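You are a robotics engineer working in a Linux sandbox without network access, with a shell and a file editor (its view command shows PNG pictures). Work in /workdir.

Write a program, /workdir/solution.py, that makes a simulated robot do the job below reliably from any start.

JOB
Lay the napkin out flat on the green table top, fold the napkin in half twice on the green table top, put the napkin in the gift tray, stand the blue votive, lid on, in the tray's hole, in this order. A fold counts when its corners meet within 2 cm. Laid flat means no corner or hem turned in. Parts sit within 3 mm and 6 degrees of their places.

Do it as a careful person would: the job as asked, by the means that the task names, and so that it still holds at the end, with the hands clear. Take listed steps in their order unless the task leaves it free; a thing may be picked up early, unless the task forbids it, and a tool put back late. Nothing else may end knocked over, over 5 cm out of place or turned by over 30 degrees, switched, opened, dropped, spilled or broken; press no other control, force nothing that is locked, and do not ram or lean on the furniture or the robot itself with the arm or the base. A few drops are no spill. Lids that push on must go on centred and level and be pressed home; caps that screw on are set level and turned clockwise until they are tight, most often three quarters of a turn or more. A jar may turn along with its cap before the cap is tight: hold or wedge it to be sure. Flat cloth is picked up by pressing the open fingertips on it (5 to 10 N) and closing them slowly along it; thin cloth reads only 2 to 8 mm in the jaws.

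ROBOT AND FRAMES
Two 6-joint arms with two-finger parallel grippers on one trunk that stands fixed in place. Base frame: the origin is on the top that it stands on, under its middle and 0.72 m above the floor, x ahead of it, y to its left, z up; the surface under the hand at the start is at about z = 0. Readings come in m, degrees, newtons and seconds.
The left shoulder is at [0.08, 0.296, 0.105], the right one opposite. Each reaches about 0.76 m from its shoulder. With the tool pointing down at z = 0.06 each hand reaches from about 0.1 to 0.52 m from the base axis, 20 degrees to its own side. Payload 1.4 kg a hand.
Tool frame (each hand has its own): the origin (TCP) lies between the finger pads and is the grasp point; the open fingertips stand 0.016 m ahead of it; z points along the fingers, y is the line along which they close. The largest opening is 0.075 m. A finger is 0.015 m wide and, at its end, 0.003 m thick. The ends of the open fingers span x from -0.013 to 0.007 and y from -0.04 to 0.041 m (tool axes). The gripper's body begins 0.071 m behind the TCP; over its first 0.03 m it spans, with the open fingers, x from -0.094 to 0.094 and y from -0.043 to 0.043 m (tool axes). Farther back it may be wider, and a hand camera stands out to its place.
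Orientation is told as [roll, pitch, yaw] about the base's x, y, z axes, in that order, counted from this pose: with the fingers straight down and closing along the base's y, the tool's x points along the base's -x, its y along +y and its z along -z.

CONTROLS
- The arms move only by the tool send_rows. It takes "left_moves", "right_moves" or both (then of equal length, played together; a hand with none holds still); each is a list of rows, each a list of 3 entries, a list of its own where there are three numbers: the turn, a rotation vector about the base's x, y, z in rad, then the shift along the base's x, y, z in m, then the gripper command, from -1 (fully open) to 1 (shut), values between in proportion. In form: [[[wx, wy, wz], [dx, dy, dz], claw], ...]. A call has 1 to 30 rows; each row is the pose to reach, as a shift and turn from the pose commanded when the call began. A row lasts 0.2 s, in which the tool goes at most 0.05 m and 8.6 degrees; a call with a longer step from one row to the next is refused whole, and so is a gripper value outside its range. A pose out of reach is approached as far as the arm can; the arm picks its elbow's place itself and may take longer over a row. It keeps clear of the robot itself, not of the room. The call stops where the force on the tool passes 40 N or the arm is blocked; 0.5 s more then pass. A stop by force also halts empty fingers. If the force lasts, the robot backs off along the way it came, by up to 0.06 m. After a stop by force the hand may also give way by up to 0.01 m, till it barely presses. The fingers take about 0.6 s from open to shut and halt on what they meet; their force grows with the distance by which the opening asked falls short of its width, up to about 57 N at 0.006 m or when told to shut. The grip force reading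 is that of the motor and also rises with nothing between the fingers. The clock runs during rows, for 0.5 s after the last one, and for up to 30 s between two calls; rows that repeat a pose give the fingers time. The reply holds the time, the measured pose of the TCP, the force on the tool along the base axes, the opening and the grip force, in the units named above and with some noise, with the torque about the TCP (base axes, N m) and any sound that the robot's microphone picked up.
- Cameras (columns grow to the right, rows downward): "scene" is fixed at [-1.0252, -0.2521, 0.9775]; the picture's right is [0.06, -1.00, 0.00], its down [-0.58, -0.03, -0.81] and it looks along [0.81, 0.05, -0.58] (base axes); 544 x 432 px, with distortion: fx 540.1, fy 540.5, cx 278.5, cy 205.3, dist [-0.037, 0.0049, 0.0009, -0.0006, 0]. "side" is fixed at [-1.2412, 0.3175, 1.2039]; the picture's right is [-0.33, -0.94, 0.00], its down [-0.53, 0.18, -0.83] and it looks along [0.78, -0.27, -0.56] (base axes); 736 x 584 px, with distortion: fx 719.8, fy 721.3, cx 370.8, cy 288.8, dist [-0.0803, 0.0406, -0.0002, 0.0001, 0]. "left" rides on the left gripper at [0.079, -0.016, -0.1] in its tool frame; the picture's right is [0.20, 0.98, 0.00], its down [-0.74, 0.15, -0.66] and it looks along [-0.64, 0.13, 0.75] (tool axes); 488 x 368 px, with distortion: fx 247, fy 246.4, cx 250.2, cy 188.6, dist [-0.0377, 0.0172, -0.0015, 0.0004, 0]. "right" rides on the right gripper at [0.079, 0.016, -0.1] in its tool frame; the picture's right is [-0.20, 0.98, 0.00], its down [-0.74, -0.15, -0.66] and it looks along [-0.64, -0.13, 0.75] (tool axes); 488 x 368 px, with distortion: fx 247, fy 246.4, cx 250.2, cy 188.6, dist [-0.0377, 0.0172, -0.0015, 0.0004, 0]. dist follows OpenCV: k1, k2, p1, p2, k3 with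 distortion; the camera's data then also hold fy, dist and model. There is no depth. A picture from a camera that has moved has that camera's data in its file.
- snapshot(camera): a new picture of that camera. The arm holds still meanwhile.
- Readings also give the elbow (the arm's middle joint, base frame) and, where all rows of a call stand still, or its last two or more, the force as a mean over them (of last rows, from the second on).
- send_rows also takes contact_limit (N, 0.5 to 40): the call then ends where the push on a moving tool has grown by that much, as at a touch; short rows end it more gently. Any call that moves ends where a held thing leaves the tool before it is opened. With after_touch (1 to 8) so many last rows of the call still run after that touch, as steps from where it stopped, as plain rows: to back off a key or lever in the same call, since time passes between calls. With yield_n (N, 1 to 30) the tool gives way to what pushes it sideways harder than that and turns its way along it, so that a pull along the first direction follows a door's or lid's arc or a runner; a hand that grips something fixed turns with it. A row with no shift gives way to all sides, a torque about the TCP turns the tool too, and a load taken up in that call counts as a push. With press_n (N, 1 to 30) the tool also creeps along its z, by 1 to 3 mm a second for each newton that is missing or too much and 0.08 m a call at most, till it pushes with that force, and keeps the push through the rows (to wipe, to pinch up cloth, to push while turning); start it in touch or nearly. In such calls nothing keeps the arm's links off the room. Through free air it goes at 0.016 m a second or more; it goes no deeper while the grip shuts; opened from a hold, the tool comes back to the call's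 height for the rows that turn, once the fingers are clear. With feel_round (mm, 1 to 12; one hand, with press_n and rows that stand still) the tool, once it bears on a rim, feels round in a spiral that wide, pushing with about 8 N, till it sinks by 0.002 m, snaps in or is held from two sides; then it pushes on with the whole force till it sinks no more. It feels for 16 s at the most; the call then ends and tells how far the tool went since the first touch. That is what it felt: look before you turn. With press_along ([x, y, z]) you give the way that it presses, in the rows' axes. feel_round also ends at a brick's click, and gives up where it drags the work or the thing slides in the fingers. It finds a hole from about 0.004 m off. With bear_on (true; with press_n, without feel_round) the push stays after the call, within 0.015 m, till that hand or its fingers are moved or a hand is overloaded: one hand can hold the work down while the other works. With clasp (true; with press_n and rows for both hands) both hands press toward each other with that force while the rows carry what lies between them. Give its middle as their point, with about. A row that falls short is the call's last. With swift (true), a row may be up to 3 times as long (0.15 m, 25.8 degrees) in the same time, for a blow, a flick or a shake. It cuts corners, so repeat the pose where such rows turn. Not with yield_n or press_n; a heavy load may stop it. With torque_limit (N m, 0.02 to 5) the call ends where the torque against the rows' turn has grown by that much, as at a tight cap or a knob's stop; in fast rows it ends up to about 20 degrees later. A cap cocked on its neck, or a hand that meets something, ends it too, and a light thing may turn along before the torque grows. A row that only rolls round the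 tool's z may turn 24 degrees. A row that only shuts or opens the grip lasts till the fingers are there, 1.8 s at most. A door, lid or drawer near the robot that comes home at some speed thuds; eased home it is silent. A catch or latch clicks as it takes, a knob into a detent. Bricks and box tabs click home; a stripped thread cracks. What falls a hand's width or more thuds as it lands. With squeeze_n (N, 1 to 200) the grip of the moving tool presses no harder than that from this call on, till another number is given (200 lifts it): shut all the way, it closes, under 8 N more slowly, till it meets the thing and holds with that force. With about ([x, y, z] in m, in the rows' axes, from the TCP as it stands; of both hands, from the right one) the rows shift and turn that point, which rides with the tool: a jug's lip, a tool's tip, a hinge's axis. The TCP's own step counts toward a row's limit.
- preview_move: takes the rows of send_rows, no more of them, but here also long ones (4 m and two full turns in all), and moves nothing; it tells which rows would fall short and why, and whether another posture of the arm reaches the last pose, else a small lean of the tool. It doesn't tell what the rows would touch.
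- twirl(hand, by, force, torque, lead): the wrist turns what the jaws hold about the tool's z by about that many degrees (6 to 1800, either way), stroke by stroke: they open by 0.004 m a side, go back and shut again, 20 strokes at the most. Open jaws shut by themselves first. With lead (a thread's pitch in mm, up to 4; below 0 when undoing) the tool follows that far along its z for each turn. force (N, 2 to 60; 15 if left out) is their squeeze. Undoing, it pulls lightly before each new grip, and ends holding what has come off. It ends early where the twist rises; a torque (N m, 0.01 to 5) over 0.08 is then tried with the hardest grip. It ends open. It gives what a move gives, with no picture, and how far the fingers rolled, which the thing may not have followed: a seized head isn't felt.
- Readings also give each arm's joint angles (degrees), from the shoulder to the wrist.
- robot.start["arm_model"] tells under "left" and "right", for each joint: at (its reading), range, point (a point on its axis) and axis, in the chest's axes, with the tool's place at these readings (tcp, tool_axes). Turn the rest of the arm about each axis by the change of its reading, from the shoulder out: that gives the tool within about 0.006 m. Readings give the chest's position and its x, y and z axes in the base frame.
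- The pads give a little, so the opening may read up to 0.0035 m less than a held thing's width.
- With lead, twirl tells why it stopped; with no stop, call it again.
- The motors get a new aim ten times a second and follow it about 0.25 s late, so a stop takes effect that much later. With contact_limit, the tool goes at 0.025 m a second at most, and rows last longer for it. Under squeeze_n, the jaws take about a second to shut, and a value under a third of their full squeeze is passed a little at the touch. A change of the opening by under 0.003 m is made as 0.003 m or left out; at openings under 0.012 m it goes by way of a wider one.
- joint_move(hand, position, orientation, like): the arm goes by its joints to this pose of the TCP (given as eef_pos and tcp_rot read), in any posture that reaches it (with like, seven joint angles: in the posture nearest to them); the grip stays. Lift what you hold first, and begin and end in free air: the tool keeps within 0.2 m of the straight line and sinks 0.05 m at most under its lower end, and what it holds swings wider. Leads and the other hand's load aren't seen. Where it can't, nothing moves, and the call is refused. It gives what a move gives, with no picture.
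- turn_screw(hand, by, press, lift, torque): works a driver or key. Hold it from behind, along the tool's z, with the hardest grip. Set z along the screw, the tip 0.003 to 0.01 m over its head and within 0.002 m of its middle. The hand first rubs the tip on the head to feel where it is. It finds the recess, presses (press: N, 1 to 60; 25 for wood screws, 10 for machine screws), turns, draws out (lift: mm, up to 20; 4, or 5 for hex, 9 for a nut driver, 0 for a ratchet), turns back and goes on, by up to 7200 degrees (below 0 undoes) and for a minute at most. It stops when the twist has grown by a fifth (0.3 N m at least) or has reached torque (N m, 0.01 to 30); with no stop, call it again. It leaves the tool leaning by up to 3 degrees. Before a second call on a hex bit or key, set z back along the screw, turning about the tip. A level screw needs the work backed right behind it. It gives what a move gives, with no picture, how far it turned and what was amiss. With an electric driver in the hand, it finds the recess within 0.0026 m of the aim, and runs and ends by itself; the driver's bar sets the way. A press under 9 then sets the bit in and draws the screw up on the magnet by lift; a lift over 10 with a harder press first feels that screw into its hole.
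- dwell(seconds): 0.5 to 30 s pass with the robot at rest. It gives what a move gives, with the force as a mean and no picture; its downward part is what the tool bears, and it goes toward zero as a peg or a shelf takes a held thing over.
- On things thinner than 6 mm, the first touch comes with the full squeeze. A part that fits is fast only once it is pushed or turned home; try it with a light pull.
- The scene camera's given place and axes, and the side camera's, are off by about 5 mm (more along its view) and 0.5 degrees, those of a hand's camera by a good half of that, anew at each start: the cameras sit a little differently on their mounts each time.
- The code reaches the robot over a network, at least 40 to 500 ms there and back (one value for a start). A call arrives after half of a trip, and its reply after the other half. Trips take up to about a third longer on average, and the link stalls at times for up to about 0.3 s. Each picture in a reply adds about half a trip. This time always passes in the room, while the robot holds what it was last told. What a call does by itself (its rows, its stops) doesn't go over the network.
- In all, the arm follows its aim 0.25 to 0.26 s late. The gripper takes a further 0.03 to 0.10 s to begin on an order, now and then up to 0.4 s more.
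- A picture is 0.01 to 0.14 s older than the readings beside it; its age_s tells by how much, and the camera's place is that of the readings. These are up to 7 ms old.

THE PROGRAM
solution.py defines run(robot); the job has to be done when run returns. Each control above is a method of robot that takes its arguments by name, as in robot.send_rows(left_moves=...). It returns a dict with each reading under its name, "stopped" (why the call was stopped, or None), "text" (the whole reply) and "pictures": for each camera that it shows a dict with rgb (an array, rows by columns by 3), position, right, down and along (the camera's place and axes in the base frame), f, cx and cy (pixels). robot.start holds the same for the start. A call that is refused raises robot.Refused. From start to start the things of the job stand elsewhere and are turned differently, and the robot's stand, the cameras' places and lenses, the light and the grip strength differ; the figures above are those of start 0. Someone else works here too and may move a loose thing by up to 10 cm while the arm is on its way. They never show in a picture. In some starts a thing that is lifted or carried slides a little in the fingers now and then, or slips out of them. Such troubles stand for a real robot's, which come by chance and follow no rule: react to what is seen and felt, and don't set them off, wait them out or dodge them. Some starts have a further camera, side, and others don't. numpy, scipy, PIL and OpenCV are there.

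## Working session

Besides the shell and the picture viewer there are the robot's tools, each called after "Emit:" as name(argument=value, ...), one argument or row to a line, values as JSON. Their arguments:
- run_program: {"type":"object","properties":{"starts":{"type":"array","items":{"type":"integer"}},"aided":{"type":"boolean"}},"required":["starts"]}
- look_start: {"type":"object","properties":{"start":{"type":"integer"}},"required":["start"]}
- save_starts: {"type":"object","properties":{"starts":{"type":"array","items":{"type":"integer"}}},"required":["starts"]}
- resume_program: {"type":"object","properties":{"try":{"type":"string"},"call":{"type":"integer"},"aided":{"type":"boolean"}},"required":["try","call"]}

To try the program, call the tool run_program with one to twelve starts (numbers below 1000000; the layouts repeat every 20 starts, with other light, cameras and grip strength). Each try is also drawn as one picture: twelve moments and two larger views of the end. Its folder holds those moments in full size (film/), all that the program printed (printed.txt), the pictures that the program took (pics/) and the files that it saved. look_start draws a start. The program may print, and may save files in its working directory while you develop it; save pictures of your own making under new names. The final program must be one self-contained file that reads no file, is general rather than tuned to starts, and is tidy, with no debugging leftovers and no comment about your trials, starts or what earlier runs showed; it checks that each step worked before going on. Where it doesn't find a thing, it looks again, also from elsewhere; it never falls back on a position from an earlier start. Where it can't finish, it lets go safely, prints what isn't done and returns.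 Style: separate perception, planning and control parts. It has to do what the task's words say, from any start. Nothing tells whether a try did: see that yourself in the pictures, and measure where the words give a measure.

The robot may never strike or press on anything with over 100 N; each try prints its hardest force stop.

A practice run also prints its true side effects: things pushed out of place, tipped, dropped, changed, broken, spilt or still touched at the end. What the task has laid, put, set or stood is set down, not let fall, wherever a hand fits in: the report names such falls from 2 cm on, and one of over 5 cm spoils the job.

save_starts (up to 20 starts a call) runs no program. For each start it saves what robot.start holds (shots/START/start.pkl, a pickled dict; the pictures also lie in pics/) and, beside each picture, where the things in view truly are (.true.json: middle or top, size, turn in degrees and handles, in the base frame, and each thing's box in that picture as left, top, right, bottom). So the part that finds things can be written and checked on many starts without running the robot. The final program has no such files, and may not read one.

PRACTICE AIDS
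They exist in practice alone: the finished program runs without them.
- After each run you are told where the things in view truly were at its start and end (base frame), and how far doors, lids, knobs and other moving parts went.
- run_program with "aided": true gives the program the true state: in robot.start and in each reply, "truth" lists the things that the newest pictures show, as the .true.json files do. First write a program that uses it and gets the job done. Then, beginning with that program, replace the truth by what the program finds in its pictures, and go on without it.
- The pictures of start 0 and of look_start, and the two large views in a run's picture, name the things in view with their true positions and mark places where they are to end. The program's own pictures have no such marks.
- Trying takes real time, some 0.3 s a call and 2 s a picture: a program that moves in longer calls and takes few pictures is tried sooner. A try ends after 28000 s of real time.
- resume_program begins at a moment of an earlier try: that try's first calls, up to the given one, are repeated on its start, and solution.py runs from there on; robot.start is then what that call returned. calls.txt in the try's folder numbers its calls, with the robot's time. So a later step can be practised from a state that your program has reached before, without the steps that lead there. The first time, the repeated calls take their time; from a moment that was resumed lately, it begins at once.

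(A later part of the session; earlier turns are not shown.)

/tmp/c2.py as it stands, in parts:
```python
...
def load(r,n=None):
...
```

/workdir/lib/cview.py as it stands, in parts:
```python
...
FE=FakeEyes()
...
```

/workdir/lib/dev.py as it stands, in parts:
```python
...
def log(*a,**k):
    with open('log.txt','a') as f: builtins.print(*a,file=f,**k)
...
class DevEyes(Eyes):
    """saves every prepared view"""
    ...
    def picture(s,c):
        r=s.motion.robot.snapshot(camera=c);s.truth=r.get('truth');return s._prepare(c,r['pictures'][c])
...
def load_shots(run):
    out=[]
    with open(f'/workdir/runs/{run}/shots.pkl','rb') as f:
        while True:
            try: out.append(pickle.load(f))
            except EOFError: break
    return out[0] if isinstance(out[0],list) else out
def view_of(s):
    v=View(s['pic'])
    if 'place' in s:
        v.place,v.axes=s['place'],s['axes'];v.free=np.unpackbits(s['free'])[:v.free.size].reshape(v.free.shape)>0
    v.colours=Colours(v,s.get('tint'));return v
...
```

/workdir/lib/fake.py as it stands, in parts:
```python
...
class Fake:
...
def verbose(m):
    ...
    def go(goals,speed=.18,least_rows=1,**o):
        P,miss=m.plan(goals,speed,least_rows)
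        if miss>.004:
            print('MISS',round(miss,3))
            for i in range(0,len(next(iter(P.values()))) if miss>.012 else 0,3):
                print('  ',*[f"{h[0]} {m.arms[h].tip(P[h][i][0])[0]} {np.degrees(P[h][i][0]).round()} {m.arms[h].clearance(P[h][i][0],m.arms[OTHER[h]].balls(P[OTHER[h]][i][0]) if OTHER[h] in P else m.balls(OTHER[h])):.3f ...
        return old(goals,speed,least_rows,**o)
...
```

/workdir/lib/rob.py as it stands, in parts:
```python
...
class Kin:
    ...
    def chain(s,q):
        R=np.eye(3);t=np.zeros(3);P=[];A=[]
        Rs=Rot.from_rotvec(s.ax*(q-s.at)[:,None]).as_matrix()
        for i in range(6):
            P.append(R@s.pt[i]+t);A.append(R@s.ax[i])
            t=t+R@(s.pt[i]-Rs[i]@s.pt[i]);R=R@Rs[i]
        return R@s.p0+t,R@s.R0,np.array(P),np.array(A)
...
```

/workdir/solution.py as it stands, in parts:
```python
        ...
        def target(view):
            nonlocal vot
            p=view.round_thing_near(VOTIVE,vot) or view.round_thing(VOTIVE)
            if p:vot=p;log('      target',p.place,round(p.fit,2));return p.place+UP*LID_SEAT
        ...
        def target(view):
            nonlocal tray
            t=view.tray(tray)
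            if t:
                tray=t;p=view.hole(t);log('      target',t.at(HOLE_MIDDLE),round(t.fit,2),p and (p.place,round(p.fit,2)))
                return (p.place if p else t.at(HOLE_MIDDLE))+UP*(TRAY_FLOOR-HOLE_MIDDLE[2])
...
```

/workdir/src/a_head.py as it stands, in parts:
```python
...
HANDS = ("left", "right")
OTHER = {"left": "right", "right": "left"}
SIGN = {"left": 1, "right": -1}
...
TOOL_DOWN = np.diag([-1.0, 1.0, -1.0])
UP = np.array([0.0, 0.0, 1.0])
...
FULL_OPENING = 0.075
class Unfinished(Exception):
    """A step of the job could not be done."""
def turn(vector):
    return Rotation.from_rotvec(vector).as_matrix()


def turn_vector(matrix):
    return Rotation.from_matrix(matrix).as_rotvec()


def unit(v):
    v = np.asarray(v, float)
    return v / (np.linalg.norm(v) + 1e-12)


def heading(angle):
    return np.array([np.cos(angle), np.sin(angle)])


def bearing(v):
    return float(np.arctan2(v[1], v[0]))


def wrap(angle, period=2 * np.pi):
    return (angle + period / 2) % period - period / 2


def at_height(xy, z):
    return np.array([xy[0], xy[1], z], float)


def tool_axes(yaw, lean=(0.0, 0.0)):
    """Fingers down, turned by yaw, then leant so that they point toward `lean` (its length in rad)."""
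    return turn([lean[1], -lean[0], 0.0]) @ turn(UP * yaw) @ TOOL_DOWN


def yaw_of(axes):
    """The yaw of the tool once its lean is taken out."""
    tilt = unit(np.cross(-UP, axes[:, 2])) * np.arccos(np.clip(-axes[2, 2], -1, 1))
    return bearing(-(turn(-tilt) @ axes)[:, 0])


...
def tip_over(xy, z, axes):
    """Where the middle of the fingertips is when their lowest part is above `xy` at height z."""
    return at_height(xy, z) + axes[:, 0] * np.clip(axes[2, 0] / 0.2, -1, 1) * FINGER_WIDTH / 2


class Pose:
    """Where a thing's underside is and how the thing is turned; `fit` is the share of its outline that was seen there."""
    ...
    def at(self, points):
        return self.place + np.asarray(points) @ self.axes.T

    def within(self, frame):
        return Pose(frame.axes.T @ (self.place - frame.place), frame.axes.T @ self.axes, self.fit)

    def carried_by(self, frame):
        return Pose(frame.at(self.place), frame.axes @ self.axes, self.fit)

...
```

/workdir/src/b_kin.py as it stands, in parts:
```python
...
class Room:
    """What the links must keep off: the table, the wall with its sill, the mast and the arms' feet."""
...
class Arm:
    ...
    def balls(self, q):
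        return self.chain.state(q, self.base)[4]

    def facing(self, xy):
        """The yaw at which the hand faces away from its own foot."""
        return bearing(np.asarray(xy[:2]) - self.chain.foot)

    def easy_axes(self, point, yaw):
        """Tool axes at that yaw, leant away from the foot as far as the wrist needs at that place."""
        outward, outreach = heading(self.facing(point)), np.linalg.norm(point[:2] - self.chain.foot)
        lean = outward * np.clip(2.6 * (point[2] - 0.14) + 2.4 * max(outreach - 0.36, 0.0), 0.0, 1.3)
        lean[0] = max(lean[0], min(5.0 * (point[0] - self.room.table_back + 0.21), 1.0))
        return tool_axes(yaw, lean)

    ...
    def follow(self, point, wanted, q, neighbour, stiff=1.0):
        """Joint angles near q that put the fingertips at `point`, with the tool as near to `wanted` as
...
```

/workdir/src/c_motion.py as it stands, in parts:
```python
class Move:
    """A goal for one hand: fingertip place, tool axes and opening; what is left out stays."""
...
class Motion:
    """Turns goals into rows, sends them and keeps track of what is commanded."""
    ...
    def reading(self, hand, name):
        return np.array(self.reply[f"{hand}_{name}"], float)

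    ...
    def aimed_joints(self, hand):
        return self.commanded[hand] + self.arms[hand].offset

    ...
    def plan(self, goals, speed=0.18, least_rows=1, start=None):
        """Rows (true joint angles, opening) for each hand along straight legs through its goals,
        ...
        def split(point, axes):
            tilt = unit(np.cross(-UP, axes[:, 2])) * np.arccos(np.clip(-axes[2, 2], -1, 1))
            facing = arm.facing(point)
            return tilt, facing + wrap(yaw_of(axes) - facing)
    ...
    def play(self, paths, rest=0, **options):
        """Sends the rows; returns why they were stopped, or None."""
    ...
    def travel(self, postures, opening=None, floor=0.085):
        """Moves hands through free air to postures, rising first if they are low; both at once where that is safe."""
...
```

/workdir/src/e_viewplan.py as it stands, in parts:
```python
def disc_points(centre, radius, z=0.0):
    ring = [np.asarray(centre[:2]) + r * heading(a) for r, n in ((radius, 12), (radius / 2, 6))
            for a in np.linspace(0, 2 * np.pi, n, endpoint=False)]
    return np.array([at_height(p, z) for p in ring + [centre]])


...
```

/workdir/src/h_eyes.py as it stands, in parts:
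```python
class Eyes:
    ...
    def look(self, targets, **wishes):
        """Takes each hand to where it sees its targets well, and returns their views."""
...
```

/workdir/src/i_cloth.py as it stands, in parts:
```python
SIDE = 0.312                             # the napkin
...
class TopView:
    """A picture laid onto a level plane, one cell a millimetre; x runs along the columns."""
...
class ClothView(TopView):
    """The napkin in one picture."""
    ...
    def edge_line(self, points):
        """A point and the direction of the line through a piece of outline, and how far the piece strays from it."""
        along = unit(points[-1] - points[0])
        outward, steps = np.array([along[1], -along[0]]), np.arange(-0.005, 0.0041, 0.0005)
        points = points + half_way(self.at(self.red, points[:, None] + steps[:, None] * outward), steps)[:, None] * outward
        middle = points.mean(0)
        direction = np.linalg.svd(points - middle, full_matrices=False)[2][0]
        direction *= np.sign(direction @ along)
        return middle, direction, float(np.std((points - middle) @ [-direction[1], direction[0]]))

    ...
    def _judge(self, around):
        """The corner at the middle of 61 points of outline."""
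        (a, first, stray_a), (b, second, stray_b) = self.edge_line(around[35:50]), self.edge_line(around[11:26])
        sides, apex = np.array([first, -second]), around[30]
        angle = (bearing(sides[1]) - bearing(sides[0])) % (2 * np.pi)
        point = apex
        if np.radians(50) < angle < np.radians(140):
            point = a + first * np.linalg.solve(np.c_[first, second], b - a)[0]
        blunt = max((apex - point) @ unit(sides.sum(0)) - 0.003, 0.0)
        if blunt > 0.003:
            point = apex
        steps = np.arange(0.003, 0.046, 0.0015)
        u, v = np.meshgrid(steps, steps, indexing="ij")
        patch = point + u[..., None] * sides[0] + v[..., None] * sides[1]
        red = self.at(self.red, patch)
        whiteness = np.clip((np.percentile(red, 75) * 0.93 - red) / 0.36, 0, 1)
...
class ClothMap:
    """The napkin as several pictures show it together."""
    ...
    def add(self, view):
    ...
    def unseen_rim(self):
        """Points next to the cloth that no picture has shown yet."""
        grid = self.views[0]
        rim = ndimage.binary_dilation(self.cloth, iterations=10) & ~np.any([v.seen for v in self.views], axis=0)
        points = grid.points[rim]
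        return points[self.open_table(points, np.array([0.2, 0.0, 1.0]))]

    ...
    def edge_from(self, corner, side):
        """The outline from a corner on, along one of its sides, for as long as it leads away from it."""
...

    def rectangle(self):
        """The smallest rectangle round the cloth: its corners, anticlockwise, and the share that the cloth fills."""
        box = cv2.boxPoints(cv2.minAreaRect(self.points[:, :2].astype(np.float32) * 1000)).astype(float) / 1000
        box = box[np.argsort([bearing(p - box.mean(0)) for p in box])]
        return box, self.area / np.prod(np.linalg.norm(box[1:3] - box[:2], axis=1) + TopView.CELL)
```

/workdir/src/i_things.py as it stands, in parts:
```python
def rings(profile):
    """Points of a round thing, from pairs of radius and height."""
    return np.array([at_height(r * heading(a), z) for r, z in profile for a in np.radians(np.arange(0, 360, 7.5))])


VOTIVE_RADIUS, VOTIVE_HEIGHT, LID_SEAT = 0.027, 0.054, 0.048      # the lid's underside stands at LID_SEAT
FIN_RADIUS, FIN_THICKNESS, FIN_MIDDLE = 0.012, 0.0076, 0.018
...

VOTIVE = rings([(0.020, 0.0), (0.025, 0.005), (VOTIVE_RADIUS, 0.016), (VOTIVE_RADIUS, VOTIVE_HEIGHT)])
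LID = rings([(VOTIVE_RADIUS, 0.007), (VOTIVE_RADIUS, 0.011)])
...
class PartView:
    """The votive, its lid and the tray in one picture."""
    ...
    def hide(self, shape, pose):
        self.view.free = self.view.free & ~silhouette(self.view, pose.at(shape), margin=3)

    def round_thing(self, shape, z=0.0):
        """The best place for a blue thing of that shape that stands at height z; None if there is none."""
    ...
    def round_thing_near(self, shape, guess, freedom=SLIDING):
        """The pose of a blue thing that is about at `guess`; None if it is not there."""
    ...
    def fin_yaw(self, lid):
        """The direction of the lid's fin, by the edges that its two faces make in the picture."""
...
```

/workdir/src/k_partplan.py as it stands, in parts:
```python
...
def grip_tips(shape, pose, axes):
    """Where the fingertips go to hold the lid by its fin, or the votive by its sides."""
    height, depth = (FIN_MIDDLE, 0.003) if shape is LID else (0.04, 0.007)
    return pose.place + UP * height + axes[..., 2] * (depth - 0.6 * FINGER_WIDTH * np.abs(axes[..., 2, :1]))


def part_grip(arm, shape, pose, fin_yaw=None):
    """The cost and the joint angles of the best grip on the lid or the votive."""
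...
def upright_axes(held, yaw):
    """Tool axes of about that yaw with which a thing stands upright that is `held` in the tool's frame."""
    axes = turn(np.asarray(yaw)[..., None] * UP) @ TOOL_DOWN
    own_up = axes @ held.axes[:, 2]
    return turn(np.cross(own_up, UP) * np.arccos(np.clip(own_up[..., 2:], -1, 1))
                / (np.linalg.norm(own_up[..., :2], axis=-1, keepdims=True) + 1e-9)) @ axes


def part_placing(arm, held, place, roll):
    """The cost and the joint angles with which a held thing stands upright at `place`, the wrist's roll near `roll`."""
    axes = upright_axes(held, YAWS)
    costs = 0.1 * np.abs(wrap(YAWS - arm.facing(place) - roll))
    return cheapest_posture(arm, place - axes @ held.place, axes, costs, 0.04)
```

View /workdir/view/a.png

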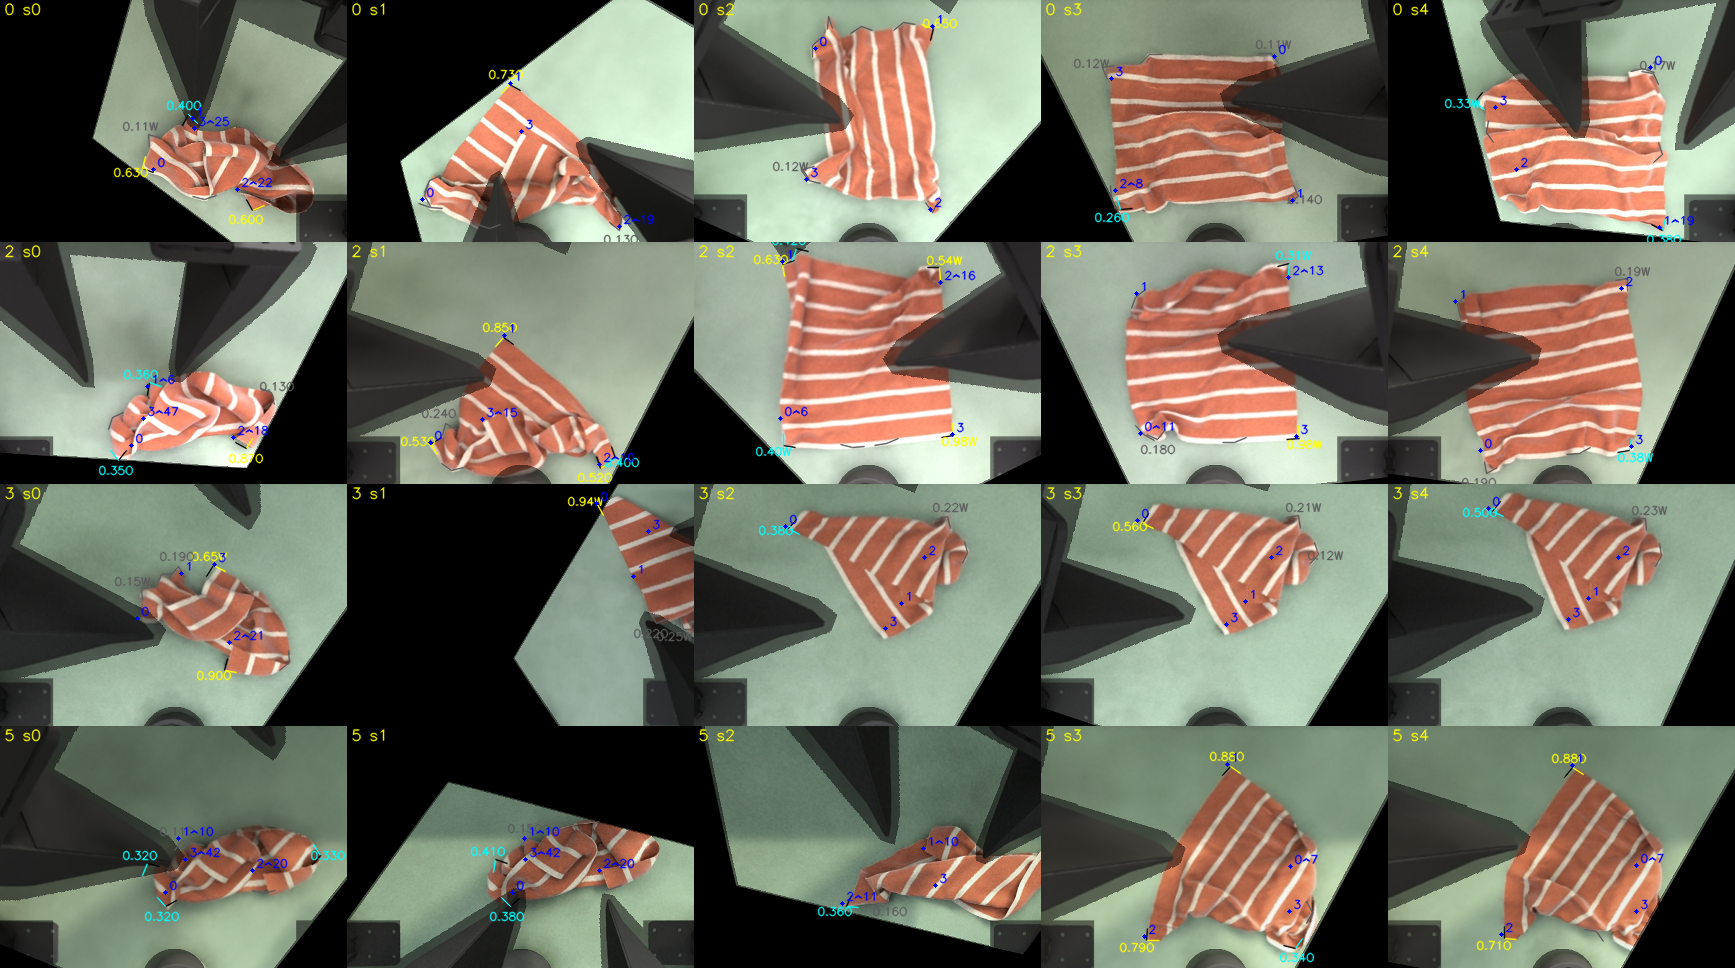

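```bash
cd /workdir && cp -r src /tmp/w/src_041 && python - <<'E'
import re
p='src/i_things.py';s=open(p).read()
s=s.replace("VOTIVE = rings([(0.020, 0.0), (0.025, 0.005), (VOTIVE_RADIUS, 0.016), (VOTIVE_RADIUS, VOTIVE_HEIGHT)])","VOTIVE = rings([(0.017, 0.0), (0.0225, 0.005), (VOTIVE_RADIUS, 0.019), (VOTIVE_RADIUS, VOTIVE_HEIGHT)])")
open(p,'w').write(s)
E
cat > src/n_parts.py <<'E'
class Parts:
    """What the hands do with the lid and the votive."""

    SQUEEZE, TOUCH, GUARD = 30, 5, 12
    MOVED = 0.024        # a thing that is farther than this from where it was seen has been moved

    def __init__(self, motion, eyes):
        self.motion, self.eyes = motion, eyes

    def see(self, camera):
        return PartView(self.eyes.picture(camera), self.eyes.open_table)

    def nearest_hand(self, point):
        return min(HANDS, key=lambda h: np.linalg.norm(point[:2] - self.motion.arms[h].chain.foot))

    def search(self, name, find, radius, last=None):
        """Looks for a thing with a hand: where it was last, where the scene camera sees it, then all over the table.
        Returns its pose and the view."""
        def places():
            if last is not None:
                yield last.place, radius + 0.06
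            seen = find(self.see("scene"))
            if seen:
                yield seen.place, radius + 0.03
            x0, x1, y0, y1 = self.eyes.calibration.extent
            for hand, y in itertools.product(HANDS[::-1], (0.3, 0.45, -0.15)):
                foot = self.motion.arms[hand].chain.foot
                if y0 + 0.05 < foot[1] + SIGN[hand] * y < y1:
                    yield np.array([0.7 * x0 + 0.3 * x1, foot[1] + SIGN[hand] * y]), 0.24

        for place, reach in places():
            hand = self.nearest_hand(place)
            view = PartView(self.eyes.look({hand: disc_points(place, reach)}, lowest=0.12)[0], self.eyes.open_table)
            pose = find(view)
            if pose:
                return pose, view
        raise Unfinished(f"the {name} was not found")

    def shift(self, hand, by, **options):
        return self.motion.go({hand: Move(self.motion.aim(hand)[0] + by)}, **options)

    def holds(self, hand, shape):
        width = FIN_THICKNESS if shape is LID else 2 * VOTIVE_RADIUS
        return self.motion.opening[hand] == 0 and -0.004 < self.motion.reading(hand, "opening") - width < 0.003

    def height(self, hand, held):
        return held.carried_by(Pose(*self.motion.tip(hand))).place[2]

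    def let_go(self, hand, shape):
        self.motion.go({hand: Move(opening=FULL_OPENING)}, least_rows=3, rest=1)
        self.shift(hand, UP * (0.045 if shape is LID else 0.07), speed=0.12, rest=1)

    def take(self, hand, shape, pose, q):
        """Grips the lid or the votive in posture q, looking on the way down.
        Returns its pose in the tool's frame, or None if it has not been taken."""
        motion, arm = self.motion, self.motion.arms[hand]
        tip, axes = arm.tip(q)
        opening, rise = (0.04, 0.03) if shape is LID else (FULL_OPENING, 0.052)
        above = arm.follow(tip + UP * max(rise, 0.075), axes, q, motion.balls(OTHER[hand]))[0]
        if motion.travel({hand: above}, FULL_OPENING, floor=0.088) or motion.go({hand: Move(tip + UP * rise, axes)}, rest=1):
            return None
        touched = False
        for _ in range(5):
            view = self.see(hand)
            pose = view.round_thing_near(shape, pose)
            miss = None if pose is None else grip_tips(shape, pose, axes) - view.view.tool.place
            if miss is None or np.linalg.norm(miss[:2]) > (0.007 if touched else self.MOVED):
                break
            if np.linalg.norm(miss) < 0.0035:
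                motion.go({hand: Move(opening=0.0)}, least_rows=3, rest=1, squeeze_n=self.SQUEEZE)
                if not self.holds(hand, shape):
                    break
                held = pose.within(view.view.tool)
                return Pose(held.place * [1, 0, 1], held.axes)
            aim = motion.aim(hand)[0]
            touched = motion.go({hand: [Move(aim + miss * [1, 1, 0], opening=opening), Move(aim + miss)]},
                                speed=0.05, least_rows=2, rest=1, contact_limit=self.GUARD)
        self.let_go(hand, shape)
        return None

    def carry(self, hand, shape, held, place, clear):
        """Brings the held thing above `place`, its underside at the height `clear`. Returns whether it got there."""
        motion, arm = self.motion, self.motion.arms[hand]
        tip, axes = motion.aim(hand)
        cost, q = part_placing(arm, held, place, wrap(yaw_of(axes) - arm.facing(tip)))
        if not np.isfinite(cost):
            return False
        end, end_axes = arm.tip(q)
        lift = Move(tip + UP * max(clear - (tip + axes @ held.place)[2], 0.0))
        over = Move(end + UP * (clear - place[2]), end_axes)
        if motion.plan({hand: [lift, over]})[1] < 0.004:
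            stopped = motion.go({hand: [lift, over]}, speed=0.14, rest=1)
        else:
            above = arm.follow(over.point, end_axes, q, motion.balls(OTHER[hand]))[0]
            stopped = motion.travel({hand: above}, floor=over.point[2] - 0.005)
        return not stopped and self.holds(hand, shape)

    def lower(self, hand, shape, held, target, heights):
        """Lowers the held thing through these heights over its place, which `target` finds in each new picture.
        Returns its pose in the tool's frame and the place, once it is upright and centred at the last height."""
        motion, place = self.motion, None
        for height in heights + heights[-1:] * 3:
            view = self.see(hand)
            tool = view.view.tool
            thing = view.held(shape, held.carried_by(tool), tool.axes[:, 1])
            if thing is None or not self.holds(hand, shape):
                return held, None
            held = thing.within(tool)
            view.hide(shape, thing)
            place = target(view)
            if place is None:
                return held, None
            miss, level = place + UP * height - thing.place, thing.tilt < np.radians(4)
            if height == heights[-1] and np.linalg.norm(miss * [1, 1, 0.3]) < 0.0018 and level:
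                break
            aim, axes = motion.aim(hand)
            axes = axes if level else upright_axes(held, yaw_of(axes))
            by = miss if level else place + UP * height - axes @ held.place - tool.place
            paths, short = motion.plan({hand: [Move(aim + by * [1, 1, 0], axes), Move(aim + by)]}, 0.08)
            askew = turn_vector(motion.arms[hand].tip(paths[hand][-1][0])[1] @ axes.T)
            if np.linalg.norm(miss[:2]) > self.MOVED or short > 0.003 or np.linalg.norm(askew) > 0.04 or motion.play(paths, rest=1):
                return held, None
        return held, place

    def seat(self, hand, held, place, force, home):
        """Sets the held thing down on the place right under it and presses it till it is less than `home` above it,
        feeling for the way in if it has to. Returns whether it got there."""
        motion = self.motion
        self.shift(hand, -UP * (self.height(hand, held) - place[2] + 0.006), speed=0.025, contact_limit=self.TOUCH)
        for feel in ({}, {"feel_round": 4}):
            motion.play({hand: [(motion.aimed_joints(hand), 0.0)] * 8}, press_n=force, press_along=[0, 0, -1], **feel)
            if self.height(hand, held) - place[2] < home:
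                return True
        return False

    def set_back(self, hand, shape, held, place):
        """Stands the held thing on the table at the place where it was taken, and lets go."""
        if self.holds(hand, shape):
            self.carry(hand, shape, held, place, 0.07)
            for _ in range(3):
                height = self.height(hand, held)
                if height > 0.004:
                    self.shift(hand, -UP * (height + 0.003), contact_limit=self.GUARD)
        self.let_go(hand, shape)
E
grep -n "seated\|lowered\|check" runs/041_start{0,1,2,3}/log.txt | cut -c1-260; ls runs | grep 041
```

```text
runs/041_start0/log.txt:15:lowered 33.0 (array([ 0.001, -0.   ,  0.018]), array([ 0.039, -0.547,  0.054])) tip [ 0.041 -0.549  0.096] open 0.0071 lid [0.038, -0.539, 0.09] 2 dle [0.038, -0.537, 0.027] 0
runs/041_start0/log.txt:18:seated 38.3 (np.True_, array([-0.001,  0.002, -0.004])) tip [ 0.039 -0.546  0.068] open 0.0071 lid [0.036, -0.535, 0.063] 2 dle [0.038, -0.536, 0.027] 2
runs/041_start0/log.txt:19:   see checkl 42.8 None tip [ 0.039 -0.547  0.11 ] open 0.075 lid [0.037, -0.537, 0.063] 0 dle [0.038, -0.537, 0.027] 0
runs/041_start0/log.txt:20:check 42.8 (array([ 0.039, -0.549,  0.001]), 1.0) tip [ 0.039 -0.547  0.11 ] open 0.075 lid [0.037, -0.537, 0.063] 0 dle [0.038, -0.537, 0.027] 0
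runs/041_start0/log.txt:36:lowered 73.0 (array([-0.001, -0.001,  0.029]), array([ 0.209, -0.569,  0.006])) tip [ 0.212 -0.571  0.073] open 0.0525 lid [0.212, -0.571, 0.105] 6 dle [0.211, -0.567, 0.069] 6
runs/041_start0/log.txt:39:seated 93.9 (np.False_, array([0.   , 0.   , 0.003])) tip [ 0.211 -0.571  0.037] open 0.0525 lid [0.212, -0.571, 0.069] 6 dle [0.211, -0.567, 0.033] 6
runs/041_start0/log.txt:40:   see checks 98.5 None tip [ 0.214 -0.576  0.106] open 0.075 lid [0.21, -0.566, 0.068] 1 dle [0.21, -0.566, 0.032] 1
runs/041_start0/log.txt:41:check 98.5 (array([0.   , 0.001, 0.   ]), 1.0) tip [ 0.214 -0.576  0.106] open 0.075 lid [0.21, -0.566, 0.068] 1 dle [0.21, -0.566, 0.032] 1
runs/041_start1/log.txt:19:lowered 34.2 (array([ 0.001, -0.   ,  0.013]), array([ 0.016, -0.464,  0.053])) tip [ 0.016 -0.465  0.091] open 0.0073 lid [0.013, -0.458, 0.092] 2 dle [0.014, -0.458, 0.027] 0
runs/041_start1/log.txt:22:seated 39.0 (np.True_, array([-0.002,  0.001, -0.004])) tip [ 0.015 -0.463  0.062] open 0.0073 lid [0.013, -0.456, 0.063] 1 dle [0.014, -0.457, 0.027] 1
runs/041_start1/log.txt:23:   see checkl 42.9 None tip [ 0.016 -0.463  0.105] open 0.0748 lid [0.014, -0.457, 0.063] 0 dle [0.014, -0.458, 0.027] 0
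runs/041_start1/log.txt:24:check 42.9 (array([ 0.017, -0.464,  0.   ]), 1.0) tip [ 0.016 -0.463  0.105] open 0.0748 lid [0.014, -0.457, 0.063] 0 dle [0.014, -0.458, 0.027] 0
runs/041_start1/log.txt:38:lowered 71.2 (array([-0.002, -0.001,  0.032]), array([ 0.212, -0.571,  0.004])) tip [ 0.211 -0.574  0.076] open 0.0532 lid [0.207, -0.571, 0.108] 5 dle [0.209, -0.568, 0.072] 5
runs/041_start1/log.txt:41:seated 91.7 (np.True_, array([ 0.   ,  0.001, -0.   ])) tip [ 0.211 -0.572  0.035] open 0.0532 lid [0.208, -0.566, 0.068] 2 dle [0.209, -0.566, 0.032] 2
runs/041_start1/log.txt:42:   see checks 95.5 None tip [ 0.208 -0.574  0.106] open 0.0751 lid [0.21, -0.566, 0.068] 0 dle [0.21, -0.566, 0.032] 0
runs/041_start1/log.txt:43:check 95.5 (array([ 0.   ,  0.   , -0.001]), 1.0) tip [ 0.208 -0.574  0.106] open 0.0751 lid [0.21, -0.566, 0.068] 0 dle [0.21, -0.566, 0.032] 0
runs/041_start3/log.txt:15:lowered 31.2 (array([ 0.007, -0.   ,  0.017]), array([ 0.025, -0.605,  0.05 ])) tip [ 0.026 -0.605  0.093] open 0.007 lid [0.024, -0.6, 0.09] 1 dle [0.023, -0.599, 0.027] 0
runs/041_start3/log.txt:18:seated 35.8 (np.True_, array([-0.   , -0.004, -0.001])) tip [ 0.026 -0.61   0.068] open 0.007 lid [0.023, -0.605, 0.066] 1 dle [0.023, -0.601, 0.028] 5
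runs/041_start3/log.txt:19:   see checkl 39.6 None tip [ 0.025 -0.61   0.107] open 0.075 lid [0.023, -0.598, 0.063] 0 dle [0.023, -0.599, 0.027] 0
runs/041_start3/log.txt:20:check 39.6 (array([ 0.025, -0.605, -0.002]), 0.8823529411764706) tip [ 0.025 -0.61   0.107] open 0.075 lid [0.023, -0.598, 0.063] 0 dle [0.023, -0.599, 0.027] 0
runs/041_start3/log.txt:34:lowered 63.2 (array([-0.002, -0.001,  0.031]), array([ 0.211, -0.568,  0.003])) tip [ 0.211 -0.569  0.075] open 0.0526 lid [0.211, -0.57, 0.108] 5 dle [0.209, -0.567, 0.072] 5
runs/041_start3/log.txt:37:seated 83.8 (np.True_, array([-0.001,  0.001,  0.001])) tip [ 0.211 -0.569  0.035] open 0.0526 lid [0.21, -0.57, 0.069] 4 dle [0.209, -0.567, 0.033] 4
runs/041_start3/log.txt:38:   see checks 87.5 None tip [ 0.212 -0.572  0.106] open 0.075 lid [0.209, -0.565, 0.068] 0 dle [0.209, -0.566, 0.032] 0
runs/041_start3/log.txt:39:check 87.5 (array([-0.001,  0.001, -0.001]), 1.0) tip [ 0.212 -0.572  0.106] open 0.075 lid [0.209, -0.565, 0.068] 0 dle [0.209, -0.566, 0.032] 0
041_start0
041_start1
041_start13
041_start15
041_start3
041_start4
041_start7
041_start9grep: runs/041_start2/log.txt: No such file or directory
```

```bash
cd /workdir && python - <<'E'
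p='src/i_cloth.py';s=open(p).read()
s=s[:s.index("    def rectangle(self):")]+'''    def has_moved(self, view, tolerance):
        """Whether a new picture shows bare table well inside the cloth's outline."""
        inside = cv2.distanceTransform(self.cloth.astype(np.uint8), cv2.DIST_L2, 3) > tolerance / TopView.CELL
        return np.sum(inside & ClothView(view, self.centre, self.reach, self.open_table).table) > 300

    def rectangle(self):
        """The smallest rectangle round the cloth: its corners, anticlockwise, and the share that the cloth fills."""
        box = cv2.boxPoints(cv2.minAreaRect(self.points[:, :2].astype(np.float32) * 1000)).astype(float) / 1000
        box = box[np.argsort([bearing(p - box.mean(0)) for p in box])]
        return box, self.area / np.prod(np.linalg.norm(box[1:3] - box[:2], axis=1) + TopView.CELL)

    def quadrangle(self):
        """Where the lines along the cloth's four sides meet: near right, far right, far left, near left."""
        box, outline = self.rectangle()[0], np.vstack(self.views[0].outline(self.cloth))
        lines = []
        for start, end in zip(box, np.roll(box, -1, 0)):
            along = unit(end - start)
            share, depth = (outline - start) @ along / np.linalg.norm(end - start), (outline - start) @ left_of(along)
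            points = outline[(np.abs(share - 0.5) < 0.42) & (depth < 0.04)]
            line = cv2.fitLine(points.astype(np.float32) * 1000, cv2.DIST_L1, 0, 0.01, 0.01)[:, 0] if len(points) > 40 else None
            lines.append((start, along) if line is None else (line[2:] / 1000, line[:2].astype(float)))
        return np.array([crossing(*lines[i - 1], *lines[i]) for i in range(4)])
'''
s=s.replace("point = a + first * np.linalg.solve(np.c_[first, second], b - a)[0]","point = crossing(a, first, b, second)")
s=s.replace("@ [-direction[1], direction[0]]))","@ left_of(direction)))")
open(p,'w').write(s)
p='src/a_head.py';s=open(p).read()
s=s.replace('''def wrap(angle''','''def left_of(v):
    return np.array([-v[1], v[0]])


def crossing(a, along_a, b, along_b):
    return a + along_a * np.linalg.solve(np.c_[along_a, along_b], b - a)[0]


def wrap(angle''')
open(p,'w').write(s)
E
cat > src/j_grip.py <<'E'
YAWS = np.radians(np.arange(0, 360, 15))


class Pinch:
    """How a hand pinches up cloth: it comes down at `place` and shifts by `gather` while it shuts.
    `corner` is the corner of the cloth that it is aimed at, if any."""

    def __init__(self, place, axes, opening, gather=(0.0, 0.0), corner=None):
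        self.place, self.axes, self.opening = np.array(place[:2]), axes, opening
        self.gather, self.corner = np.array(gather), corner


class Hold:
    """A place to pinch the cloth: the point where two edges meet, and the direction half way between them.
    The cloth will be pulled taut from there along `line`; `care` tells how much it matters to close along that."""

    OPENING = 0.036

    def __init__(self, point, inward, line, care=0.0, margin=0.014, corner=None):
        self.point, self.inward, self.line = np.array(point[:2]), inward, line
        self.care, self.margin, self.corner = care, margin, corner
        self.normals = np.array([heading(inward - np.pi / 4), heading(inward + np.pi / 4)])

    @classmethod
    def at_corner(cls, corner, side):
        return cls(corner.point, bearing(corner.inward), bearing(corner.sides[side]), 2.5, 0.009, corner)

    def moved(self, point, angle):
        return Hold(point, self.inward + angle, self.line + angle, 0.0, self.margin)

    def gather(self, yaw):
        """How the hand moves while it shuts, so that neither finger pulls at the rest of the cloth."""
        closing = np.stack([-np.sin(yaw), np.cos(yaw)], -1)
        return self.OPENING / 2 * np.abs(closing @ self.normals.T) @ self.normals

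    def open_place(self, yaw):
        return self.point + self.margin * self.normals.sum(0) + self.gather(yaw)

    def pinch(self, axes):
        yaw = yaw_of(axes)
        return Pinch(self.open_place(yaw), axes, self.OPENING, self.gather(yaw), self.corner)


class Grips:
    """The postures in which a hand has both fingertips on the table at a hold, cheapest first."""

    LEANS = np.radians([0, 8, -8, 16, -16, 24, -24, 31, -31, 38, -38, 45, -45])

    def __init__(self, arm, hold):
        self.yaws = YAWS + hold.line
        index, leans = (x.ravel() for x in np.meshgrid(np.arange(len(YAWS)), self.LEANS))
        axes = turn(self.yaws[index, None] * UP) @ TOOL_DOWN @ turn(leans[:, None] * [0.0, 1.0, 0.0])
        q, reached = arm.reach(np.c_[hold.open_place(self.yaws[index]), np.full(len(index), 0.004)], axes)
        clearance = arm.clearance(q, None)
        costs = (leans / np.radians(28)) ** 2 + hold.care * np.cos(YAWS[index]) ** 2
        costs += 0.3 * (q[:, 5] / np.radians(100)) ** 4 + 40 * np.maximum(0.01 - clearance, 0)
        order = [i for i in np.argsort(costs) if reached[i] and clearance[i] > 0.001]
        self.q, self.axes, self.index, self.costs = q[order], axes[order], index[order], costs[order]


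def paired_grips(arms, grips):
    """For each two yaws (left, right): the least cost of grips that leave room between the arms, and these grips."""
    left, right, count = grips["left"], grips["right"], len(YAWS)
    costs, choice = np.full((count, count), np.inf), np.zeros((count, count, 2), int)
    if len(left.q) and len(right.q):
        radii, a, b = arms["left"].chain.ball_radius, arms["left"].balls(left.q), arms["right"].balls(right.q)
        apart = cdist(a.reshape(-1, 3), b.reshape(-1, 3)).reshape(len(a), len(radii), len(b), len(radii))
        room = (apart - radii[:, None, None] - radii).min((1, 3)) - Arm.NEIGHBOUR_MARGIN - 0.02
        total = np.where(room > 0, left.costs[:, None] + right.costs + 15 * np.maximum(0.02 - room, 0), np.inf)
        i, j = np.unravel_index(np.argsort(-total, axis=None), total.shape)
        costs[left.index[i], right.index[j]], choice[left.index[i], right.index[j]] = total[i, j], np.c_[i, j]
    return costs, choice


class Carry:
    """Pinches that take the cloth at `holds` and lay it down at `goals`, each hand turning with it.
    `cost` is infinite if there are none."""

    TWIST_COST = 0.4        # for a hand that turns one step more or less than the cloth

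    def __init__(self, arms, holds, goals):
        self.turns = {h: goals[h].line - holds[h].line for h in HANDS}
        take, lay = ({h: Grips(arms[h], places[h]) for h in HANDS} for places in (holds, goals))
        (take_costs, take_choice), (lay_costs, lay_choice) = paired_grips(arms, take), paired_grips(arms, lay)
        for axis, hand in enumerate(HANDS):
            start, end = arms[hand].facing(holds[hand].point), arms[hand].facing(goals[hand].point)
            wound_up = np.abs(wrap(take[hand].yaws - start) + self.turns[hand] + start - end) > np.radians(170)
            np.moveaxis(take_costs, axis, 0)[wound_up] = np.inf
        twists = list(itertools.product((0, -1, 1, -2, 2), repeat=2))
        totals = np.array([take_costs + np.roll(lay_costs, np.negative(t), (0, 1)) + self.TWIST_COST * np.dot(t, t)
                           for t in twists])
        twist, *first = np.unravel_index(np.argmin(totals), totals.shape)
        self.cost = float(totals.min())
        if np.isfinite(self.cost):
            last = (np.array(first) + twists[twist]) % len(YAWS)
            self.take = {h: holds[h].pinch(take[h].axes[i]) for h, i in zip(HANDS, take_choice[tuple(first)])}
            self.lay = {h: goals[h].pinch(lay[h].axes[i]) for h, i in zip(HANDS, lay_choice[tuple(last)])}
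E
cat > src/k_flatplan.py <<'E'
class Lay:
    """A way to lay the cloth down: the held edge passes through `point`, with that share of it on the first hold's
    side, and the rest trails from it in the direction `trail`."""

    def __init__(self, point, share, trail, worth=1.0):
        self.point, self.share, self.trail, self.worth = np.array(point), share, np.radians(trail), worth
        self.line = self.trail - np.pi / 2
        self.hands = HANDS if abs(trail) < 90 else HANDS[::-1]

    def places(self, width):
        return [self.point + (s - self.share) * width * heading(self.line) for s in (0, 1)]


SQUARE_LAY = Lay([0.064, 0.0], 0.5, 0)       # between the mast and the sill
FAR_LAY = Lay([0.35, 0.0], 0.5, 180)
SLANT_LAYS = [[Lay([0.115, -0.085 * sense], side, 55 * sense), Lay([0.09, -0.02 * sense], side, 38 * sense, 0.9),
               Lay([0.075, 0.07 * sense], side, 15 * sense, 0.75), Lay(FAR_LAY.point, 0.5, 180, 0.55)]
              for side, sense in ((0, 1), (1, -1))]       # these leave the edge at the held corner within easy reach


class Spread:
    """Two holds on one edge, the cloth lying to the left of the way from the first to the second. They are
    surely `width` apart on the cloth, and at most `widest`. `promise` tells how much spreading them will do."""

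    def __init__(self, holds, width, widest, promise, lays):
        self.holds, self.width, self.widest, self.promise, self.lays = holds, width, widest, promise, lays
        self.carry = self.lay = None

    def plan(self, arms):
        """Chooses how to lay the cloth down and how to hold it; returns the worth of that."""
        line, best = bearing(self.holds[1].point - self.holds[0].point), 0.0
        for lay in self.lays:
            swing = wrap(lay.line - line)
            if abs(swing) < np.radians(115) and lay.worth > best:
                goals = [hold.moved(place, swing + wrap(line + back - hold.line))
                         for hold, place, back in zip(self.holds, lay.places(self.widest), (0.0, np.pi))]
                carry = Carry(arms, dict(zip(lay.hands, self.holds)), dict(zip(lay.hands, goals)))
                worth = lay.worth / (1 + 0.04 * carry.cost)
                if worth > best:
                    best, self.carry, self.lay = worth, carry, lay
        return self.promise * best

    def region(self):
        """Points all over where the cloth will lie."""
        first, second = self.lay.places(self.widest + 0.04)
        return np.array([at_height(first + (second - first) * a + heading(self.lay.trail) * SIDE * b, 0.0)
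                         for a in np.linspace(0, 1, 5) for b in np.linspace(0, 1, 5) if a in (0, 1) or b in (0, 0.5, 1)])


def corner_spreads(napkin, corners):
    """Spreads by two corners that may be neighbours: they lay the napkin out."""
    for a, b in itertools.permutations(corners, 2):
        apart, line = np.linalg.norm(b.point - a.point), bearing(b.point - a.point)
        holds = Hold.at_corner(a, 0), Hold.at_corner(b, 1)
        askew = max(abs(wrap(holds[0].line - line)), abs(wrap(holds[1].line - line - np.pi)))
        if not 0.2 < apart < SIDE + 0.015 or askew > np.radians(60):
            continue
        edge = napkin.edge_from(a, 0)
        off = np.linalg.norm(edge - b.point, axis=1)
        whole = len(edge) > 0 and off.min() < 0.01 and np.argmin(off) * TopView.CELL > SIDE - 0.02
        stripes_agree = (a.hemmed_side, b.hemmed_side) == ((0, 1) if a.hem == b.hem else (1, 0))
        if whole or stripes_agree:
            promise = (a.score * b.score) ** 0.3 * (1.6 if whole else 0.9) * (1.0 if stripes_agree else 0.55)
            width = SIDE if whole and stripes_agree else min(apart, SIDE)
            yield Spread(holds, width, SIDE, promise / (1 + 0.3 * askew), [SQUARE_LAY])


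def edge_spreads(napkin, corners):
    """Spreads by a corner and a place farther along one of its edges: they bare the edge on its other side."""
    for corner, side in itertools.product(corners, (0, 1)):
        edge, sense = napkin.edge_from(corner, side), 1 - 2 * side
        distance = np.linalg.norm(edge - corner.point, axis=1)
        for width in (0.17, 0.2, 0.23, 0.26):
            i = np.argmax(distance > width) if len(edge) else 0
            if not 20 < i < len(edge) - 5:
                break
            line, tangent = bearing(edge[i] - corner.point), bearing(edge[i + 5] - edge[i - 20])
            bend = sense * wrap(line - bearing(corner.sides[side]))
            if np.radians(-15) < bend < np.radians(36):
                holds = Hold.at_corner(corner, side), Hold(edge[i], tangent + sense * 0.75 * np.pi, line + np.pi)
                promise = corner.score ** 0.6 * (1.0 - 0.6 * width) * (1 - (bend / np.radians(48)) ** 2)
                yield Spread(holds[::sense], width, width, promise, SLANT_LAYS[side])


def outermost(napkin, direction, line):
    """A hold at the end of the cloth that lies farthest in that direction."""
    points = napkin.points[:, :2]
    point = points[np.argmax(points @ heading(direction))]
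    return Hold(point, bearing(points[np.linalg.norm(points - point, axis=1) < 0.06].mean(0) - point), line)


def blind_spreads(napkin):
    """Spreads by the two ends of a heap: a corner then hangs lowest, and comes to lie open toward the robot."""
    for line in np.radians([90, 70, 110, 50, 130, 30, 150]):
        holds = outermost(napkin, line + np.pi, line), outermost(napkin, line, line + np.pi)
        apart = np.linalg.norm(holds[1].point - holds[0].point)
        if apart > 0.17:
            yield Spread(holds, min(apart, SIDE), SIDE + 0.03, 0.25 + 0.3 * min(apart, SIDE), [FAR_LAY])


def best_spread(napkin, arms, missed):
    """The most promising spread that the arms can make, or None. Pinches near the `missed` points have failed."""
    heaped = napkin.area < 0.31 * SIDE ** 2
    corners = [c for c in napkin.corners() if c.score > (0.9 if heaped else 0.2)][:6]
    spreads = [*corner_spreads(napkin, corners), *edge_spreads(napkin, corners), *blind_spreads(napkin)]
    for spread in spreads:
        spread.promise *= 0.6 ** sum(np.linalg.norm(hold.point - point) < 0.02 for hold in spread.holds for point in missed)
    best, best_worth = None, 0.1
    for spread in sorted(spreads, key=lambda s: -s.promise):
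        if spread.promise > best_worth:
            worth = spread.plan(arms)
            if worth > best_worth:
                best, best_worth = spread, worth
    return best


def best_streak(napkin, arms, missed):
    """The hand and the pinch for picking the cloth up by one end, or None."""
    options = []
    for direction, (hand, arm) in itertools.product(YAWS[::3], arms.items()):
        hold = outermost(napkin, direction, direction)
        grips = Grips(arm, hold)
        if len(grips.q):
            stale = sum(np.linalg.norm(hold.point - point) < 0.02 for point in missed)
            outlying = np.linalg.norm(hold.point - napkin.points[:, :2].mean(0))
            options.append((0.2 * grips.costs[0] + stale - 5 * outlying, hand, hold.pinch(grips.axes[0])))
    return min(options, key=lambda option: option[0])[1:] if options else None
E
cat > src/k_foldplan.py <<'E'
class Abreast:
    """Both hands on a line through `centre`, the left one ahead in the direction `line`, each closing across it.
    They lean `apart` (left, right), and `tilt` (left, right) makes the fingers point to the right of the line."""

    def __init__(self, centre, line, z, apart=0.0, tilt=0.0):
        self.centre, self.line, self.z = np.array(centre), line, z
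        self.apart, self.tilt = (dict(zip(HANDS, np.radians(np.broadcast_to(x, 2)))) for x in (apart, tilt))

    def axes(self, hand):
        yaw = self.line - np.pi if hand == "left" else self.line
        return turn(at_height(heading(self.line), 0.0) * -self.tilt[hand]) @ tool_axes(yaw) @ turn([0.0, -self.apart[hand], 0.0])

    def move(self, hand, gap):
        return Move(at_height(self.centre + SIGN[hand] * gap / 2 * heading(self.line), self.z), self.axes(hand))


class Fold:
    """A fold made from the middle: both hands pinch the cloth on the line of the fold and lift it till its two halves
    hang side by side (`lift`), then draw it down onto the table (`lay`). The half that hung farther away ends on top."""

    def __init__(self, places, openings, lean):
        self.centre, self.line = (places["left"] + places["right"]) / 2, bearing(places["left"] - places["right"])
        stand = Abreast(self.centre, self.line, 0.0, lean)
        self.pinches = {h: Pinch(places[h], stand.axes(h), opening) for h, opening in zip(HANDS, openings)}
        self.lift, self.lay, self.trail = [], [], 0.0

    def landing(self, end, trail, heights, apart, tilts):
        """The stages from where the cloth hangs free to where the fold lies at `end`."""
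        self.trail = trail
        return [Abreast(end + run * heading(trail), trail + np.pi / 2, z, lean, tilt)
                for run, z, lean, tilt in zip((0.17, 0.137, 0.022, 0.0), heights, apart, tilts)]


def first_fold(corners):
    """For the flat napkin with these corners. The strip is laid at a slant, which lets both hands get at its middle."""
    places = {}
    for hand, near, far in (("right", *corners[:2]), ("left", *corners[:1:-1])):
        hidden = SIDE - np.linalg.norm(near - far)       # in ripples, most of them in the near half
        places[hand] = far + unit(near - far) * (SIDE / 2 - 0.003 - 0.25 * hidden)
    across = unit(places["left"] - places["right"])
    fold = Fold({h: places[h] - SIGN[h] * 0.018 * across for h in HANDS}, (0.036, 0.036), 14)
    slant = np.radians(18)
    top, *fold.lay = fold.landing(np.array([0.157, -0.049]), slant, (0.16, 0.125, 0.025, 0.012),
                                  (14, 14, (23, 14), (23, 14)), (37, 34, 29, 29))
    fold.lift = [Abreast(fold.centre, fold.line, 0.1, 14), Abreast([0.26, 0.0], (fold.line + top.line) / 2, 0.165, 14, 17), top]
    return fold


def second_fold(corners):
    """For the strip with these corners, its open side away from the robot. The bottom half is made the shorter one,
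    since the top half has the longer way round the fold."""
    middle, along = corners[1:3].mean(0), unit(corners[2] - corners[1])
    places = {"left": middle + 0.031 * left_of(along) + 0.007 * along, "right": middle + 0.143 * left_of(along) + 0.003 * along}
    fold = Fold(places, (0.05, 0.04), 0)
    top, *fold.lay = fold.landing(np.array([0.165, 0.0]), 0.0, (0.17, 0.125, 0.027, 0.014), [30] * 4, (31, 29, 26, 26))
    fold.lift = [Abreast(fold.centre - [0.005, 0.0], fold.line + np.radians(10), 0.09, (15, 42), (15, 0)),
                 Abreast([0.23, -0.01], np.radians(55), 0.16, 32, 11), Abreast([0.26, 0.0], np.pi / 2, 0.175, 32, 17), top]
    return fold


class Delivery:
    """The folded napkin's way into the tray: one hand pinches all layers at the side that faces the tray
    and draws them there, low enough for the rest to trail."""

    OPENING, INSET, OFF_MIDDLE = 0.066, 0.014, 0.012

    def __init__(self, arm, corners, tray):
        self.arm, centre = arm, corners.mean(0)
        toward = tray.place[:2] - centre
        middles = (corners + np.roll(corners, -1, 0)) / 2
        side = int(np.argmax(middles @ toward))
        along = unit(corners[(side + 1) % 4] - corners[side])
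        self.ahead = -left_of(along)
        away = along * np.sign(along[0])
        end = middles[side] - self.INSET * self.ahead + self.OFF_MIDDLE * away
        facing = arm.facing(end)
        self.yaw = facing + np.clip(wrap(bearing(self.ahead) - facing), -np.radians(112), np.radians(112))
        closing = left_of(heading(self.yaw)) * np.sign(left_of(heading(self.yaw)) @ away)
        gather = closing * self.OPENING / 2
        self.pinch, self.end = Pinch(end - gather, tool_axes(self.yaw), self.OPENING, gather), end

    def _move(self, xy, z, turned):
        point = at_height(xy, z)
        return Move(point, self.arm.easy_axes(point, self.yaw + turned))

    def _heading(self, tray):
        """The direction in which the napkin goes into the tray, and by how much it has to turn for that."""
        way = tray.axes[:2, 0] * np.sign(tray.axes[:2, 0] @ self.ahead)
        return way, wrap(bearing(way) - bearing(self.ahead))

    def approach(self, tray):
        """Along the table, round the arm's foot, to just before the tray."""
        way, turned = self._heading(tray)
        before = tray.place[:2] - way * (TRAY_SIZE[0] / 2 + 0.105) + [0.025, 0.0]
        return [self._move(self.end + 0.025 * self.ahead, 0.03, 0.0),
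                self._move([0.275, self.arm.chain.foot[1] - 0.02 * way[1]], 0.045, 0.4 * turned), self._move(before, 0.05, turned)]

    def entry(self, tray):
        """Over the rim and down into the compartment."""
        way, turned = self._heading(tray)
        end = tray.at(BED_MIDDLE)[:2] + 0.071 * way + self.OFF_MIDDLE * left_of(way) * np.sign(left_of(way)[0])
        return [self._move(end - run * way, z, turned) for run, z in ((0.278, 0.08), (0.118, 0.08), (0.038, 0.045), (0.0, 0.016))]
E
cat > src/m_hands.py <<'E'
class Hands:
    """What the hands do with cloth."""

    PINCH_PRESS, RELEASE_PRESS, SQUEEZE = 6, 3, 52
    THINNEST, TIGHT = 0.0004, 0.0045       # openings: with any cloth, and with all layers clamped
    FARTHEST = 0.38                        # hanging cloth stays in front of the sill

    def __init__(self, motion, eyes):
        self.motion, self.eyes = motion, eyes

    def park(self, hand):
        motion, arm = self.motion, self.motion.arms[hand]
        point = at_height(arm.chain.foot + [0.14, SIGN[hand] * 0.12], 0.16)
        motion.travel({hand: arm.reach(point, arm.easy_axes(point, arm.facing(point))[None])[0][0]}, FULL_OPENING)

    def holds_cloth(self, *hands):
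        return all(self.THINNEST < self.motion.reading(h, "opening") < 0.02 for h in hands)

    def easy_move(self, hand, point, yaw):
        """A move to the point with a yaw as near to that one as the wrist allows."""
        arm, point = self.motion.arms[hand], np.array(point, float)
        facing = arm.facing(point)
        return Move(point, arm.easy_axes(point, facing + np.clip(wrap(yaw - facing), -1.9, 1.9)))

    def through(self, stages, **options):
        """Takes both hands through the stages; returns whether they got there with the cloth."""
        return not self.motion.go({h: [stage[h] for stage in stages] for h in HANDS}, **options) and self.holds_cloth(*HANDS)

    def press(self, moves, force, **options):
        """Sets the fingers on the table just below them and plays the moves, keeping up their push."""
        motion = self.motion
        paths = motion.plan(moves, least_rows=3)[0]
        motion.play({h: [(motion.aimed_joints(h), motion.opening[h])] * 5 + path for h, path in paths.items()},
                    rest=1, press_n=force, press_along=[0, 0, -1], **options)

    def hover(self, pinches):
        """Brings the open hands above their pinches."""
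        postures, neighbour = {}, None
        for hand, pinch in pinches.items():
            arm = self.motion.arms[hand]
            q, reached = arm.reach(at_height(pinch.place, 0.004), pinch.axes[None])
            postures[hand], miss = arm.follow(at_height(pinch.place, 0.07), pinch.axes, q[0], neighbour)
            neighbour = arm.balls(postures[hand])
            if not reached[0] or miss > 0.02:
                return False
        return not self.motion.travel(postures, FULL_OPENING, floor=0.06)

    def look_again(self, hand, pinch, napkin):
        """Aims the pinch anew from close by. Returns whether the cloth is still where it was."""
        view = self.eyes.picture(hand)
        if pinch.corner:
            corners = ClothView(view, pinch.corner.point, 0.08, self.eyes.open_table).corners()
            offsets = [c.point - pinch.corner.point for c in corners if c.score > 0.6 * pinch.corner.score]
            offset = min(offsets, key=np.linalg.norm, default=np.ones(2))
            if np.linalg.norm(offset) < 0.012:
                pinch.place = pinch.place + offset
                return True
        return not napkin.has_moved(view, 0.02 if napkin.area < 0.31 * SIDE ** 2 else 0.007)

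    def pinch(self, pinches, napkin=None):
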